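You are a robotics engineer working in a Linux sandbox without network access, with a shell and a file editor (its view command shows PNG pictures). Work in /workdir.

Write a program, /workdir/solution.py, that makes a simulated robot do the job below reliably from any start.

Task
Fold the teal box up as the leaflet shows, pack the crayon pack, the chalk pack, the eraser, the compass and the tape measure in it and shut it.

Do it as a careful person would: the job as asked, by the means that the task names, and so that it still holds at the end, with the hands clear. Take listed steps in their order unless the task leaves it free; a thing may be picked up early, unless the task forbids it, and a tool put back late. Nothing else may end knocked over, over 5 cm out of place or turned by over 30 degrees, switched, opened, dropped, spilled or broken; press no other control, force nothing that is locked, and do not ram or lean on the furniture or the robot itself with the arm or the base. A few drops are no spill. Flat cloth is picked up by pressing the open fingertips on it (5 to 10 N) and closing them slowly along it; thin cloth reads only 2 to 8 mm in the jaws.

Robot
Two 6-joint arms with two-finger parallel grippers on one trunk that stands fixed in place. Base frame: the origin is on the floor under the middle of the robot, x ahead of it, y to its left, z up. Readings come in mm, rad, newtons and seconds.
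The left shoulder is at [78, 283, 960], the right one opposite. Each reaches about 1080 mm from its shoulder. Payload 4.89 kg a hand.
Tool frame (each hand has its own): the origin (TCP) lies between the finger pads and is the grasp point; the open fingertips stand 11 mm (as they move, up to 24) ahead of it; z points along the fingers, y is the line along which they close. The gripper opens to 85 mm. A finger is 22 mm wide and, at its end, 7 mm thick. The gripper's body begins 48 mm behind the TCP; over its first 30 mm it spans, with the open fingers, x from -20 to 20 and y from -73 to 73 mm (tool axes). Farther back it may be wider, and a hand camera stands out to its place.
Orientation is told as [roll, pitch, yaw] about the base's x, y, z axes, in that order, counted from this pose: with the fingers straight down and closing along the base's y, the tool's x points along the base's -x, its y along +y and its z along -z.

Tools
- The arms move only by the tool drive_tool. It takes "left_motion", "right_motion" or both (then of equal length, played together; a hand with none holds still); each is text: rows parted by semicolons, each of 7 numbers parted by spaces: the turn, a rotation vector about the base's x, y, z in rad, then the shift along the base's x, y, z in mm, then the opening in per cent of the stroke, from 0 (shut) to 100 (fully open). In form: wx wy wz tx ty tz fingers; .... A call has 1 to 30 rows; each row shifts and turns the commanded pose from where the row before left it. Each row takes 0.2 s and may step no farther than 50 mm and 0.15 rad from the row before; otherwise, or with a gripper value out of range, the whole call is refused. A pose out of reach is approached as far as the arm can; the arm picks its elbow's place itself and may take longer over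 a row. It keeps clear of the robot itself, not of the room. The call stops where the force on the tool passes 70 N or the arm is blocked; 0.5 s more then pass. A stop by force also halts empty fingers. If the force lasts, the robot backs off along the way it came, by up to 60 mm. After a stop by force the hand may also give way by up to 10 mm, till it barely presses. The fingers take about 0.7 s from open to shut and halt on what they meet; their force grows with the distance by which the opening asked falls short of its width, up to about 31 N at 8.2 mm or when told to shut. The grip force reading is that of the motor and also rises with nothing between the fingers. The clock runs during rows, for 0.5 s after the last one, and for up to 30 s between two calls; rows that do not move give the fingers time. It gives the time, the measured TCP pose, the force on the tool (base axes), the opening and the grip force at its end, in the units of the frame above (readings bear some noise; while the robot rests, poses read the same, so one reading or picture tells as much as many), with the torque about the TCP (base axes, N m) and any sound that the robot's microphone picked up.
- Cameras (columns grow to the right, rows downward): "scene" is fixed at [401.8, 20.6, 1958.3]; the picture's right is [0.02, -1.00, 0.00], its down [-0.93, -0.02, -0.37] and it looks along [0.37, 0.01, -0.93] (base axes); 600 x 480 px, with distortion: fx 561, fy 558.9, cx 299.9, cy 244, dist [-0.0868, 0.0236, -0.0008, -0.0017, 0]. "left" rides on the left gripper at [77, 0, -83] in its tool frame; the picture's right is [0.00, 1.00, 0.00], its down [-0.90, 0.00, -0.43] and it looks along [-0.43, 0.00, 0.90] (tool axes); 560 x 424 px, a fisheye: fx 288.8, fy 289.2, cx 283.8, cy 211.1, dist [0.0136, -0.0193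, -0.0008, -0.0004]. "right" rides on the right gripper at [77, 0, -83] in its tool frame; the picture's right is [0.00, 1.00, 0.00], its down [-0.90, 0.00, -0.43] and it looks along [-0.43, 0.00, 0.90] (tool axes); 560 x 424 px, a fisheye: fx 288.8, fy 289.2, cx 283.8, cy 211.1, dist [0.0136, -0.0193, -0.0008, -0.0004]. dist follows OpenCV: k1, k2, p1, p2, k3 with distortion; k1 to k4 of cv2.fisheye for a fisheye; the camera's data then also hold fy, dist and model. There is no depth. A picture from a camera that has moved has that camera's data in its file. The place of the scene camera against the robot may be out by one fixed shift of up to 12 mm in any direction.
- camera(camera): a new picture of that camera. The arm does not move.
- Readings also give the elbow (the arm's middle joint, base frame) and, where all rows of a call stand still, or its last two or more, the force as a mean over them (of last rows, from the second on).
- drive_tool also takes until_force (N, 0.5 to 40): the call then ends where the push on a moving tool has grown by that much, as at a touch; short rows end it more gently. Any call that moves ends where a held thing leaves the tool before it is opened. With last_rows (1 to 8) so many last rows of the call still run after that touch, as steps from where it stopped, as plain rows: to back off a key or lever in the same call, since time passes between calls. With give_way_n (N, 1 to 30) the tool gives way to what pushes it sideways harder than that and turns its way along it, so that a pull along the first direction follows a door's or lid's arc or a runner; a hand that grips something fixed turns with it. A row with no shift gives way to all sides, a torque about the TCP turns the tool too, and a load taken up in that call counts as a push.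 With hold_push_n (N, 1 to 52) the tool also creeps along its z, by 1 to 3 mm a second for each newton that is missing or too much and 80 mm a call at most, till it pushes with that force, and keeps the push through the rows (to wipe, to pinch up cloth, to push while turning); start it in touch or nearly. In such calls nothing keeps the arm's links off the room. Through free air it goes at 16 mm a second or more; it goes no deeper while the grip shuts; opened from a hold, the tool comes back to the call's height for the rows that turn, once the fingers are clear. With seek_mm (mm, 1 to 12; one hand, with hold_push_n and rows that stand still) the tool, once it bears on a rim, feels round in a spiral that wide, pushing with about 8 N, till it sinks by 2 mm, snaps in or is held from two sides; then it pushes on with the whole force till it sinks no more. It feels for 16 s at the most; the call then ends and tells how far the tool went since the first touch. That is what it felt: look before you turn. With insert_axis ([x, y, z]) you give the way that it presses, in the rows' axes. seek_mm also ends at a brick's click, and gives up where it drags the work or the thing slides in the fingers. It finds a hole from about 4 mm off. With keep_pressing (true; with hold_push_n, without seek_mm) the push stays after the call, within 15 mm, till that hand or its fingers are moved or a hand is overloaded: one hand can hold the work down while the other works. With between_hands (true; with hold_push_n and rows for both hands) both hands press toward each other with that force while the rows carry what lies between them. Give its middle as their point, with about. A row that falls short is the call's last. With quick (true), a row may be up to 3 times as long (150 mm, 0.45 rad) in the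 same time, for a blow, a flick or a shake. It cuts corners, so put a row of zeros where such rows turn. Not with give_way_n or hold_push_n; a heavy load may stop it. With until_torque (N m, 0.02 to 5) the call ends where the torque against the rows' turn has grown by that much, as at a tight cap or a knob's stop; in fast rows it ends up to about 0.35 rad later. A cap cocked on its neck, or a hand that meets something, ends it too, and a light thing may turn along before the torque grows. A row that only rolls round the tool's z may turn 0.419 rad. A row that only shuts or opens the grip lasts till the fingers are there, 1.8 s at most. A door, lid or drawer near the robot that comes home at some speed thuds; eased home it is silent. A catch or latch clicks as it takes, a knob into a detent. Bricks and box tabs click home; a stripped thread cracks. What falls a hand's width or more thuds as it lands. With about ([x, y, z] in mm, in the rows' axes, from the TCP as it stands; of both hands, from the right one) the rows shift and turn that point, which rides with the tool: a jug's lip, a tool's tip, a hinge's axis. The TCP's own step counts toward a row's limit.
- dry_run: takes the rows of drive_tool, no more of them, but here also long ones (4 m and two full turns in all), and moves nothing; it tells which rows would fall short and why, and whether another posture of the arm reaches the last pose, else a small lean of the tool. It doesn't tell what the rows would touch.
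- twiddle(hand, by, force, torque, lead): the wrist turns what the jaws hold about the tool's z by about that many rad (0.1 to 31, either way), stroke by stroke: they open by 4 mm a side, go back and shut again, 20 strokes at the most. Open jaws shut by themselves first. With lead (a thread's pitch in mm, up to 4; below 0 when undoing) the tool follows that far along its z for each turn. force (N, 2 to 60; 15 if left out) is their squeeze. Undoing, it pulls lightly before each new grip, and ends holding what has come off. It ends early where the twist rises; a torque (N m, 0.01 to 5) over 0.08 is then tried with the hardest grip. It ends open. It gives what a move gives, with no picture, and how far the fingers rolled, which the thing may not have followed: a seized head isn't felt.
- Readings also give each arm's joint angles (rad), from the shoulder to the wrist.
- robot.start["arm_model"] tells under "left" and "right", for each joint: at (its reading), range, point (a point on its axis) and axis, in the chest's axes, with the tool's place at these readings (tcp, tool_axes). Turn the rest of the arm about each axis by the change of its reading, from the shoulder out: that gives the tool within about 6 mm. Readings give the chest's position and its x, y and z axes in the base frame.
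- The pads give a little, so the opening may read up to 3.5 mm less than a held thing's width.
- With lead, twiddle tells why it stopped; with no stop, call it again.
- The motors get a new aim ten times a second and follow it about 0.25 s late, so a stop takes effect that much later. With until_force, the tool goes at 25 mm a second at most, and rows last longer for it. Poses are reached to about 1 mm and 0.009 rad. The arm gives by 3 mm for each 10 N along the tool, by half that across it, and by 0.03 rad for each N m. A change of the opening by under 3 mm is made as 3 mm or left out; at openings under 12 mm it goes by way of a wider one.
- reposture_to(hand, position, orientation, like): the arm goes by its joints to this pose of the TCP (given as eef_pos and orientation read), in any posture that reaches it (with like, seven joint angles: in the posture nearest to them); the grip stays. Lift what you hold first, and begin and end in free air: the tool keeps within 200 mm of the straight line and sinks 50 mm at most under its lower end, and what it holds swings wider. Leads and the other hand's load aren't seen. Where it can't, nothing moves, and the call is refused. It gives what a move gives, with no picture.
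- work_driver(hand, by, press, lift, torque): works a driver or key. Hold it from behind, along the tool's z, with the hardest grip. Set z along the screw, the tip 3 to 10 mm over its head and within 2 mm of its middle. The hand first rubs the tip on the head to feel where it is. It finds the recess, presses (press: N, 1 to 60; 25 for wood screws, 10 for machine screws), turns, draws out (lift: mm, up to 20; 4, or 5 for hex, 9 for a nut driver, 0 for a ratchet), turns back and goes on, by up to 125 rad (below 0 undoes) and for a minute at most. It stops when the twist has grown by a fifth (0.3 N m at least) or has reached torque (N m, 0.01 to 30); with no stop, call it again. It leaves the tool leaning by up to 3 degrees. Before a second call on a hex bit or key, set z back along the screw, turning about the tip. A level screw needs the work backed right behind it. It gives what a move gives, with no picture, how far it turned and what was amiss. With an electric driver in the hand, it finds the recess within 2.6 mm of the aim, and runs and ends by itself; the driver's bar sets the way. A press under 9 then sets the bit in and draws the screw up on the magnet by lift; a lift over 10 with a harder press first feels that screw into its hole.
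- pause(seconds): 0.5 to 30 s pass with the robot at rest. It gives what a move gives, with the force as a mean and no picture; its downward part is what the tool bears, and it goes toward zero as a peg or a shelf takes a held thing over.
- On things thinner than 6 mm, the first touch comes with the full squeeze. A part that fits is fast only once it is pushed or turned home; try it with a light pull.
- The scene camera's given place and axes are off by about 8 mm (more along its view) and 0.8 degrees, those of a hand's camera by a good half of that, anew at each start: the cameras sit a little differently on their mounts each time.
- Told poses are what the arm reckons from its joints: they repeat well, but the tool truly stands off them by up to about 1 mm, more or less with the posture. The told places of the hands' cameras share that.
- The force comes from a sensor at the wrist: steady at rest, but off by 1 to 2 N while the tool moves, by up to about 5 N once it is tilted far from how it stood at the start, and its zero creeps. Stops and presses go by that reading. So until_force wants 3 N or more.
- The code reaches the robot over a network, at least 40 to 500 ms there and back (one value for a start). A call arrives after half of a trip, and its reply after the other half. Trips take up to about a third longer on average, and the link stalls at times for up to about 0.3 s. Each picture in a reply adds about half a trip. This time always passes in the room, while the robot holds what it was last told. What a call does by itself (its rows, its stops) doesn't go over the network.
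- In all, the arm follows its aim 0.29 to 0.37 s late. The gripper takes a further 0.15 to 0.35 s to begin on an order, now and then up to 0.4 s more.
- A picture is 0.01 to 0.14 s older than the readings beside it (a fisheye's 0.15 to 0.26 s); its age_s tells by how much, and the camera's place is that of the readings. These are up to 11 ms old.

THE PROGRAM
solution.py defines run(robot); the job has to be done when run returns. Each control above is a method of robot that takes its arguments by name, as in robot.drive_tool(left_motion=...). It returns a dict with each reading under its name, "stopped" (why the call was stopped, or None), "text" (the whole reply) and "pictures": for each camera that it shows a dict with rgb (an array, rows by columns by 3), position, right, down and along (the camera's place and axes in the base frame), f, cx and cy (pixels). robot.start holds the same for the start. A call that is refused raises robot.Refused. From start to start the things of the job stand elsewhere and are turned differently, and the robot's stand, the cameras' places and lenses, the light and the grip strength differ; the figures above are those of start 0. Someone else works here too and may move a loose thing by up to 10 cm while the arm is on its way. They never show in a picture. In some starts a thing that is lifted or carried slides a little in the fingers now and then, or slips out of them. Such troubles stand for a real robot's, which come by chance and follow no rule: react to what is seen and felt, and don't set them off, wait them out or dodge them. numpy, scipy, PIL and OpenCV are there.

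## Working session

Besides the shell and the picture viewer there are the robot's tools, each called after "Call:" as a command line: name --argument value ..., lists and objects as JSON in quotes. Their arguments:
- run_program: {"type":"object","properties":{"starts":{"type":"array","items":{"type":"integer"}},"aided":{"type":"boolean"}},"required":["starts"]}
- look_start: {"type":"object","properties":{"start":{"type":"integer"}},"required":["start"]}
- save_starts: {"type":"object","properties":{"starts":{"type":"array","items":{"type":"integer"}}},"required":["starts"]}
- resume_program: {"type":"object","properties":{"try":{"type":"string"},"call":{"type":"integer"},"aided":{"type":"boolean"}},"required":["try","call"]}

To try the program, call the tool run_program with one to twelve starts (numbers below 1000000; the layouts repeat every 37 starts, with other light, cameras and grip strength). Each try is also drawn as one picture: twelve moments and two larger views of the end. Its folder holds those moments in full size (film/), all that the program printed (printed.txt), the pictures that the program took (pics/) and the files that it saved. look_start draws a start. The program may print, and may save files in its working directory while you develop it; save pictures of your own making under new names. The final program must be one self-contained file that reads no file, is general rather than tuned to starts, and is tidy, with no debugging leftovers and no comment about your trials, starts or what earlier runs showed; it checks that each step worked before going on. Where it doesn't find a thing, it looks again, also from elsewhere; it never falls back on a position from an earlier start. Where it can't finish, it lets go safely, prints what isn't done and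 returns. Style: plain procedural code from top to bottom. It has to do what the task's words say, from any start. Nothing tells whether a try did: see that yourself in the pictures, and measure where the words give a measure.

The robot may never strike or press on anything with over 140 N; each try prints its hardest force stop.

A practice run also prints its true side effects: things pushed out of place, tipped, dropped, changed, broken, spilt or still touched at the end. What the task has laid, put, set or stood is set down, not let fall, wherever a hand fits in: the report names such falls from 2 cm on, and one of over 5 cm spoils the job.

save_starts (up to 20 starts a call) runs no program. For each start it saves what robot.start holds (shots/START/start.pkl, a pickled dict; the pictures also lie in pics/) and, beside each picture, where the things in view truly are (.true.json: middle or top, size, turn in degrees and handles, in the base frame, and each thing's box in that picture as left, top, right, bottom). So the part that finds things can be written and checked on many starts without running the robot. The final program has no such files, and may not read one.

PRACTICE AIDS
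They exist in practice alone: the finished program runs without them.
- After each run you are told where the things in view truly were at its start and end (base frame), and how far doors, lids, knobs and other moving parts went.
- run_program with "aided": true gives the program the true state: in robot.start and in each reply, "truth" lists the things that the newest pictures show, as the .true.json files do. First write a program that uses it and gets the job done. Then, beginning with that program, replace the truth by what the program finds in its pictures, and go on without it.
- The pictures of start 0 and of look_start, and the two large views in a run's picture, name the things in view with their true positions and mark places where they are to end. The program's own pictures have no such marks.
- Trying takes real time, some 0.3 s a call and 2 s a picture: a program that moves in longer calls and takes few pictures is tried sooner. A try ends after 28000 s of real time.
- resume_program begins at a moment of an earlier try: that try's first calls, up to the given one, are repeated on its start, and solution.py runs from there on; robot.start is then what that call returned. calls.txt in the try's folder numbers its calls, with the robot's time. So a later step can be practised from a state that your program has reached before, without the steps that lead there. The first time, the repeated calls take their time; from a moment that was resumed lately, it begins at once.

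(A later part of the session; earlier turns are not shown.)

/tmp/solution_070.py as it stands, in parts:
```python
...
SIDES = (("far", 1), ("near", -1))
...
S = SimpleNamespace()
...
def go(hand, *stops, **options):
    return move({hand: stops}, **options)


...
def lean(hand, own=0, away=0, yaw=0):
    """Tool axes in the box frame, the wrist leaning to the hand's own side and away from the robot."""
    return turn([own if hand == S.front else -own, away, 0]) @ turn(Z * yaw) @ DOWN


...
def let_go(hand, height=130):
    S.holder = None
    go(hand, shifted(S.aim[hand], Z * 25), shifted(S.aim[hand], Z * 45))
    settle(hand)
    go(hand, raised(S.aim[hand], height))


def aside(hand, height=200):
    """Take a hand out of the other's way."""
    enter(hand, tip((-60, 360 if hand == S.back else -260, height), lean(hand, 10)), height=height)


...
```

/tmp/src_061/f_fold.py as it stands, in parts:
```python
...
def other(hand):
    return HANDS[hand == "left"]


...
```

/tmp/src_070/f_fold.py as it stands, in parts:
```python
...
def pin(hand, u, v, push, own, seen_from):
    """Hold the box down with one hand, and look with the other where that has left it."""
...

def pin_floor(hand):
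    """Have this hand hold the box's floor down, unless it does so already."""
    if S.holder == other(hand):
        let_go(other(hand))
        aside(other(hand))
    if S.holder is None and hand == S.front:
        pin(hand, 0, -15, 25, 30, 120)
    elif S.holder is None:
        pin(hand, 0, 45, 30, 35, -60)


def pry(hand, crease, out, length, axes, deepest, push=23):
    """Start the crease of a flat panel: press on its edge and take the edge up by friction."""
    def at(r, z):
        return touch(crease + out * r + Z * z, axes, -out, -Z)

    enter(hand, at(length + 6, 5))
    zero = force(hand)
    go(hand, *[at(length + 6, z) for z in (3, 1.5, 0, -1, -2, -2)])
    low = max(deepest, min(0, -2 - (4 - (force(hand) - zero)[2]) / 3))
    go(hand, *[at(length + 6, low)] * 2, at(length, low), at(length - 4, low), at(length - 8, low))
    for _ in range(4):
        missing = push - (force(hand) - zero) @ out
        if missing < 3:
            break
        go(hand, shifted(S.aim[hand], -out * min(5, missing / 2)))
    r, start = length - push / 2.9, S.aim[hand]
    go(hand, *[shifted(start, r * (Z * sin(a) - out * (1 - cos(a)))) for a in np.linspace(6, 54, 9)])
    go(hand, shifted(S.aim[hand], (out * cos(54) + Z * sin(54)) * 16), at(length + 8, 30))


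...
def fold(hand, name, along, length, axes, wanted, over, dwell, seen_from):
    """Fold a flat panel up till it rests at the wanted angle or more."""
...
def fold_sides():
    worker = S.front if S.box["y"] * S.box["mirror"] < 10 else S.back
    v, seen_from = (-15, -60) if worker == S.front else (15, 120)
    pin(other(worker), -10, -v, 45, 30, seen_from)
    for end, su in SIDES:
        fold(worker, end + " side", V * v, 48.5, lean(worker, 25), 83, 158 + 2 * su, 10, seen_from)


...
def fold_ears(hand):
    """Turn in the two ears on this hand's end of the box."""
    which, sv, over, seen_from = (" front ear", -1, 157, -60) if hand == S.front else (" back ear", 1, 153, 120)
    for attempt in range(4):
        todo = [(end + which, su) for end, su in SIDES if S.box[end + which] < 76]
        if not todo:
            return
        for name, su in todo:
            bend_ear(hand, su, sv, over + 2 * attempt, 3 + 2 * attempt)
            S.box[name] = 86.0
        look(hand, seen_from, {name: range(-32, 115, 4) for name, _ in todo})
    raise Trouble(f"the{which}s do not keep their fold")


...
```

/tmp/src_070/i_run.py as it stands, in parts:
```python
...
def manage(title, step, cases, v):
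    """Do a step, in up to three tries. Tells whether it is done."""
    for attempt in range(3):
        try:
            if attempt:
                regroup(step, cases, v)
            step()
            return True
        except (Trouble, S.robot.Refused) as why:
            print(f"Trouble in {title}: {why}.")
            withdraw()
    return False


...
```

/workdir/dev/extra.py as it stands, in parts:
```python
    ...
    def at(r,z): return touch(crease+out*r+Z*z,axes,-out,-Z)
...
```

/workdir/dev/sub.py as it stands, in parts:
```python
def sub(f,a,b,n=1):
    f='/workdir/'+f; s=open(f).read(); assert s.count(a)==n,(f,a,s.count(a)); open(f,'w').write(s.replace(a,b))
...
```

```bash
cd /workdir; sed -n '/STAGE 1/,/STAGE 2/p' runs/063_start22/log.txt | grep -E "pry|LOOK" | cut -c1-170 | sed -n 9,60p; echo; sed -n '/STAGE 1/,/STAGE 2/p' runs/063_start18/log.txt | grep -E "pry|LOOK" | cut -c1-170 | head -30; ls runs/070_start59/pics | head -40 | tr '\n' ' '
```

```text
LOOK 63 124s fold:831 (753,13,0.2) d(1.0,3.2,-0.2) Fs=2/0
LOOK 71 151s fold:837 (754,13,0.4) d(-0.0,2.7,-0.4) Fs=-2/0 Ffe=1 Fbe=1
 m72 155s pry:791 l[167.3  25.  110.4] F[-0.4  0.6  0.7] o0.0  d(-0.0,2.7,-0.4) 
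 m75 159s pry:791 l[167.6  25.6  30.4] F[-0.2  0.8  0.9] o0.0  d(-0.0,2.7,-0.4) 
 m76 160s pry:793 l[167.3  25.2  23.5] F[-1.2 -0.1  2.9] o0.0  d(-0.0,2.7,-0.4) 
 m77 162s pry:795 l[158.8  26.4  26.9] F[16.9 -0.3 -0.1] o0.0 Fs=2 d(-0.0,2.7,-0.4) 
 m78 163s pry:800 l[151.1  25.4  26.2] F[1.6 1.2 3.2] o0.0  d(-0.0,2.7,-0.4) 
 m79 164s pry:800 l[146.1  25.8  26.2] F[1.7 1.7 3. ] o0.0  d(-0.0,2.7,-0.4) 
 m80 165s pry:800 l[140.7  25.8  26.1] F[2.2 0.5 3.7] o0.0  d(-0.0,2.7,-0.4) 
 m81 166s pry:800 l[136.2  25.5  26.4] F[1.7 1.  2.6] o0.0  d(-0.0,2.7,-0.4) 
 m82 168s pry:802 l[118.7  25.7  56.9] F[-0.3  1.1 -0.2] o0.0  d(-0.0,2.7,-0.4) 
 m83 170s pry:803 l[168.7  25.2  54.5] F[-1.2  1.4 -0.1] o0.0  d(-0.0,2.7,-0.4) 
LOOK 85 172s fold:831 (754,13,0.3) d(0.0,2.7,-0.3) Fs=2/0 Ffe=-1 Fbe=-1
LOOK 93 198s fold:837 (754,13,0.4) d(0.5,2.6,-0.4) Fs=-2/0 Ffe=1 Fbe=0
 m94 202s pry:791 l[166.9  26.3 109.5] F[-0.3  1.4  0. ] o0.0  d(0.5,2.6,-0.4) 
 m97 206s pry:791 l[166.9  26.3  29.6] F[-1.   0.   0.8] o0.0  d(0.5,2.6,-0.4) 
 m98 208s pry:793 l[167.2  26.2  23.6] F[-0.1 -1.   3.2] o0.0  d(0.5,2.6,-0.4) 
 m99 209s pry:795 l[158.6  26.1  27.3] F[18.7 -1.5 -0.2] o0.0 Fs=2 d(0.5,2.6,-0.4) 
 m100 210s pry:800 l[151.2  26.   26.3] F[ 2.3 -0.7  3.1] o0.0  d(0.5,2.6,-0.4) 
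 m101 211s pry:800 l[147.1  26.6  26.3] F[0.9 1.1 3.1] o0.0  d(0.5,2.6,-0.4) 
 m102 212s pry:800 l[141.9  26.3  26.2] F[2.4 1.5 3.8] o0.0  d(0.5,2.6,-0.4) 
 m103 213s pry:800 l[136.7  26.4  26.2] F[1.  0.8 3.1] o0.0  d(0.5,2.6,-0.4) 
 m104 216s pry:802 l[119.5  26.5  57.7] F[-0.6  1.4  0.1] o0.0  d(0.5,2.6,-0.4) 
 m105 217s pry:803 l[168.7  26.5  54.7] F[-0.3  0.7  0.1] o0.0  d(0.5,2.6,-0.4) 
LOOK 107 220s fold:831 (754,13,0.4) d(0.6,3.0,-0.4) Fs=4/0 Ffe=-2/0 Fbe=-1
LOOK 115 246s fold:837 (755,13,0.5) d(0.3,2.8,-0.5) Fs=-2/0 Ffe=1 Fbe=0
 m116 250s pry:791 l[166.5  25.5 110.3] F[-0.6  0.5  0.7] o0.0  d(0.3,2.8,-0.5) 
 m119 254s pry:791 l[167.   25.4  30. ] F[-0.2  0.5  0.6] o0.0  d(0.3,2.8,-0.5) 
 m120 256s pry:793 l[166.6  24.9  23.5] F[0.2 0.3 2.6] o0.0  d(0.3,2.8,-0.5) 
 m121 258s pry:795 l[158.4  26.4  24.6] F[21.2 -0.2  0.3] o0.0 Fs=1 d(-0.7,2.8,0.5) 
 m122 260s pry:802 l[139.7  26.5  61.6] F[11.4  1.3  8.8] o0.0 Fs=53 d(-0.7,2.8,0.5) 
 m123 262s pry:803 l[167.6  25.5  54.2] F[-1.   0.6 -0.5] o0.0 Fs=22 d(-0.7,2.8,0.5) 
LOOK 125 265s fold:831 (754,14,0.9) d(-0.2,2.3,0.1) Fs=21 Ffe=1 Fbe=0
LOOK 133 292s fold:837 (754,13,0.9) d(-0.3,2.6,0.1) Fs=87 Ffe=-16 Fbe=-15
 m134 296s pry:791 l[-167.    25.2  109.5] F[-0.7  1.2  0.1] o0.0 Fs=88 Ffe=-15 d(-0.3,2.6,0.1) 
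 m137 299s pry:791 l[-167.    24.8   29. ] F[-0.7  0.7  0.6] o0.0 Fs=88 Ffe=-15 d(-0.3,2.6,0.1) 
 m138 301s pry:793 l[-166.8   25.1   23.3] F[-1.9  1.8  4.2] o0.0 Fs=88 Ffe=-15 d(0.7,2.6,0.1) 
 m139 302s pry:795 l[-159.    25.2   23.7] F[-21.2   1.7   7.9] o0.0 Fs=88 Ffe=-15 d(1.7,2.5,0.1) 
 m140 305s pry:802 l[-140.3   25.2   59.6] F[-17.7   3.9  13.9] o0.0 Fs=88 Ns=50 Ffe=-15 d(2.7,2.5,0.1) 
 m141 306s pry:803 l[-168.6   24.7   54.6] F[-0.4  1.   0.1] o0.0 Fs=88 Ns=20 Ffe=-15 d(2.7,2.5,0.1) 
LOOK 143 309s fold:831 (757,13,0.6) d(0.1,2.9,0.4) Fs=87 Ns=20 Ffe=-17/-15 Fbe=-15
LOOK 151 335s fold:837 (757,13,0.5) d(0.2,2.9,0.5) Fs=87 Ns=89 Ffe=-17/-15 Nfe=-20 Fbe=-16 Nbe=-21

LOOK 52 110s pin:765 (771,-35,-0.1) d(-0.5,1.4,0.1)
 m53 113s pry:791 r[165.9 -25.9 111.4] F[ 0.1 -0.7 -1.5] o0.0  d(-0.5,0.4,0.1) 
WITHDRAW ['File "solution.py", line 829, in fold', 'File "solution.py", line 791, in pry', 'File "solution.py", line 512, in enter', 'File "solution.py", line 506, in fee
LOOK 63 136s regroup:1426 (769,-24,-0.1) d(-0.4,0.8,0.1) Fs=-0 Ns=1
LOOK 100 222s pin:765 (770,-24,-0.2) d(0.4,0.6,0.2) Fs=-1/0 Ns=-0
 m101 224s pry:791 r[165.9 -25.  110. ] F[ 0.1  0.1 -1.7] o0.0  d(0.4,0.6,0.2) 
 m104 228s pry:791 r[166.4 -24.9  30.3] F[ 0.2 -1.  -0.6] o0.0  d(0.4,0.6,0.2) 
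 m105 229s pry:793 r[166.5 -24.7  23.2] F[ 0.5 -0.3 -1.2] o0.0  d(0.4,0.6,0.2) 
 m106 231s pry:795 r[159.7 -25.3  23.9] F[22.6  2.2 -1.6] o0.0 Fs=1 d(0.4,0.6,0.2) 
 m107 234s pry:802 r[140.4 -25.6  61.7] F[13.5 -1.   8.1] o0.0 Fs=53 d(0.4,0.6,0.2) 
 m108 235s pry:803 r[168.8 -24.6  55. ] F[ 0.5 -0.7 -1.6] o0.0 Fs=23 d(0.4,0.6,0.2) 
LOOK 110 238s fold:831 (770,-24,-0.2) d(-0.1,1.2,0.2) Fs=22 Ns=-0
LOOK 118 264s fold:837 (771,-24,-0.3) d(-1.0,1.4,0.3) Fs=88 Ns=0 Ffe=-19 Fbe=-18
 m119 268s pry:791 r[-166.8  -24.9  110.2] F[ 0.2 -1.  -1.6] o0.0 Fs=89 Fbe=-19 d(-1.0,1.4,0.3) 
 m122 272s pry:791 r[-166.8  -25.5   30. ] F[-0.4 -0.7 -0.7] o0.0 Fs=89 Fbe=-19 d(-0.0,1.4,0.3) 
 m123 273s pry:793 r[-166.7  -25.3   22.4] F[ 0.  -0.6 -1. ] o0.0 Fs=89 Fbe=-19 d(-0.0,1.4,0.3) 
 m124 275s pry:795 r[-158.7  -25.1   20.9] F[-16.7  -2.7   1.1] o0.0 Fs=89 Fbe=-19 d(1.0,1.4,0.3) 
 m125 276s pry:800 r[-155.9  -25.4   21.2] F[-20.1  -3.4   3.1] o0.0 Fs=89 Fbe=-19 fw=1 d(4.0,2.5,0.3) 
 m126 277s pry:800 r[-155.6  -25.4   21.2] F[-24.6  -5.9   5.7] o0.0 Fs=89 Fbe=-19 fw=1 d(4.0,2.5,0.3) 
 m127 280s pry:802 r[-132.4  -24.8   53.9] F[-4.2 -1.8  0.8] o0.0 Fs=89 Ns=60 Fbe=-19 fw=1 d(5.0,2.5,1.3) 
 m128 281s pry:803 r[-169.   -25.5   55.2] F[-0.2 -0.9 -1.2] o0.0 Fs=89 Ns=27 Fbe=-19 fw=1 d(5.0,2.5,1.3) 
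LOOK 130 284s fold:831 (776,-23,0.4) d(-0.4,1.3,0.6) Fs=88 Ns=26 Ffe=-19 Fbe=-18
LOOK 138 310s fold:837 (776,-23,0.4) d(0.3,1.2,0.6) Fs=88 Ns=88 Ffe=-20 Nfe=-2/-17 Fbe=-18 Nbe=-17
000_left.json 000_left.png 000_right.json 000_right.png 000_scene.json 000_scene.png 002_scene.json 002_scene.png 005_right.json 005_right.png 007_right.json 007_right.png 010_right.json 010_right.png 012_right.json 012_right.png 017_left.json 017_left.png 020_left.json 020_left.png 022_left.json 022_left.png 025_left.json 025_left.png 036_right.json 036_right.png 045_left.json 045_left.png 058_left.json 058_left.png 069_left.json 069_left.png 086_scene.json 086_scene.png 088_right.json 088_right.png 098_left.json 098_left.png 114_scene.json 114_scene.png 
```

```bash
cd /workdir; rm -f dev/extra.py; cat > /tmp/e.py <<'EOF'
import sys; sys.path.insert(0,'dev')
from sub import *
f='src/f_fold.py'
sub(f,'''    worker = S.front if S.box["y"] * S.box["mirror"] < 10 else S.back
    v, seen_from = (-15, -60) if worker == S.front else (15, 120)
    pin(other(worker), -10, -v, 45, 30, seen_from)
    for end, su in SIDES:
        fold(worker, end + " side", V * v, 48.5, lean(worker, 25), 83, 158 + 2 * su, 10, seen_from)
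''','''    """The front hand folds the sides, unless the far one is out of its reach; the other holds the floor down."""
    for end, su in SIDES:
        worker = S.back if su > 0 and S.box["y"] * S.box["mirror"] > 10 else S.front
        v, seen_from = (-15, -60) if worker == S.front else (15, 120)
        relieve(worker)
        if S.holder is None and S.box[end + " side"] < 83:
            pin(other(worker), -10, -v, 45 - 5 * S.attempt, 30, seen_from)
        fold(worker, end + " side", V * v, 48.5, lean(worker, 25), 83, 158 + 2 * su, 10, seen_from)
''')
sub(f,'''def pin_floor(hand):
    """Have this hand hold the box's floor down, unless it does so already."""
    if S.holder == other(hand):
        let_go(other(hand))
        aside(other(hand))
''','''def relieve(hand):
    """If this hand holds the box down, take it away."""
    if S.holder == hand:
        let_go(hand)
        aside(hand)


def pin_floor(hand):
    """Have this hand hold the box's floor down, unless it does so already."""
    relieve(other(hand))
''')
sub(f,'''go(hand, *[at(length + 6, low)] * 2, at(length, low), at(length - 4, low), at(length - 8, low))''','''go(hand, *[at(length + r, low) for r in (6, 6, 2, 0, -2, -4, -6, -8)])''')
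r='src/i_run.py'
sub(r,'''    for attempt in range(3):
        try:
            if attempt:
''','''    for S.attempt in range(4):
        try:
            if S.attempt:
''')
sub(r,'in up to three tries','in up to four tries')
sub(r,'''    for S.attempt in range(4):
        try:
            if S.attempt:
''','''    for attempt in range(4):
        S.attempt = attempt
        try:
            if attempt:
''')
EOF
python3 /tmp/e.py; dev/b final; diff /tmp/solution_070.py solution.py; cp solution.py /tmp/solution_074.py
```

```text
795a796,802
> def relieve(hand):
>     """If this hand holds the box down, take it away."""
>     if S.holder == hand:
>         let_go(hand)
>         aside(hand)
> 
> 
798,800c805
<     if S.holder == other(hand):
<         let_go(other(hand))
<         aside(other(hand))
---
>     relieve(other(hand))
816c821
<     go(hand, *[at(length + 6, low)] * 2, at(length, low), at(length - 4, low), at(length - 8, low))
---
>     go(hand, *[at(length + r, low) for r in (6, 6, 2, 0, -2, -4, -6, -8)])
864,866c869
<     worker = S.front if S.box["y"] * S.box["mirror"] < 10 else S.back
<     v, seen_from = (-15, -60) if worker == S.front else (15, 120)
<     pin(other(worker), -10, -v, 45, 30, seen_from)
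---
>     """The front hand folds the sides, unless the far one is out of its reach; the other holds the floor down."""
867a871,875
>         worker = S.back if su > 0 and S.box["y"] * S.box["mirror"] > 10 else S.front
>         v, seen_from = (-15, -60) if worker == S.front else (15, 120)
>         relieve(worker)
>         if S.holder is None and S.box[end + " side"] < 83:
>             pin(other(worker), -10, -v, 45 - 5 * S.attempt, 30, seen_from)
1511,1512c1519,1521
<     """Do a step, in up to three tries. Tells whether it is done."""
<     for attempt in range(3):
---
>     """Do a step, in up to four tries. Tells whether it is done."""
>     for attempt in range(4):
>         S.attempt = attempt
```

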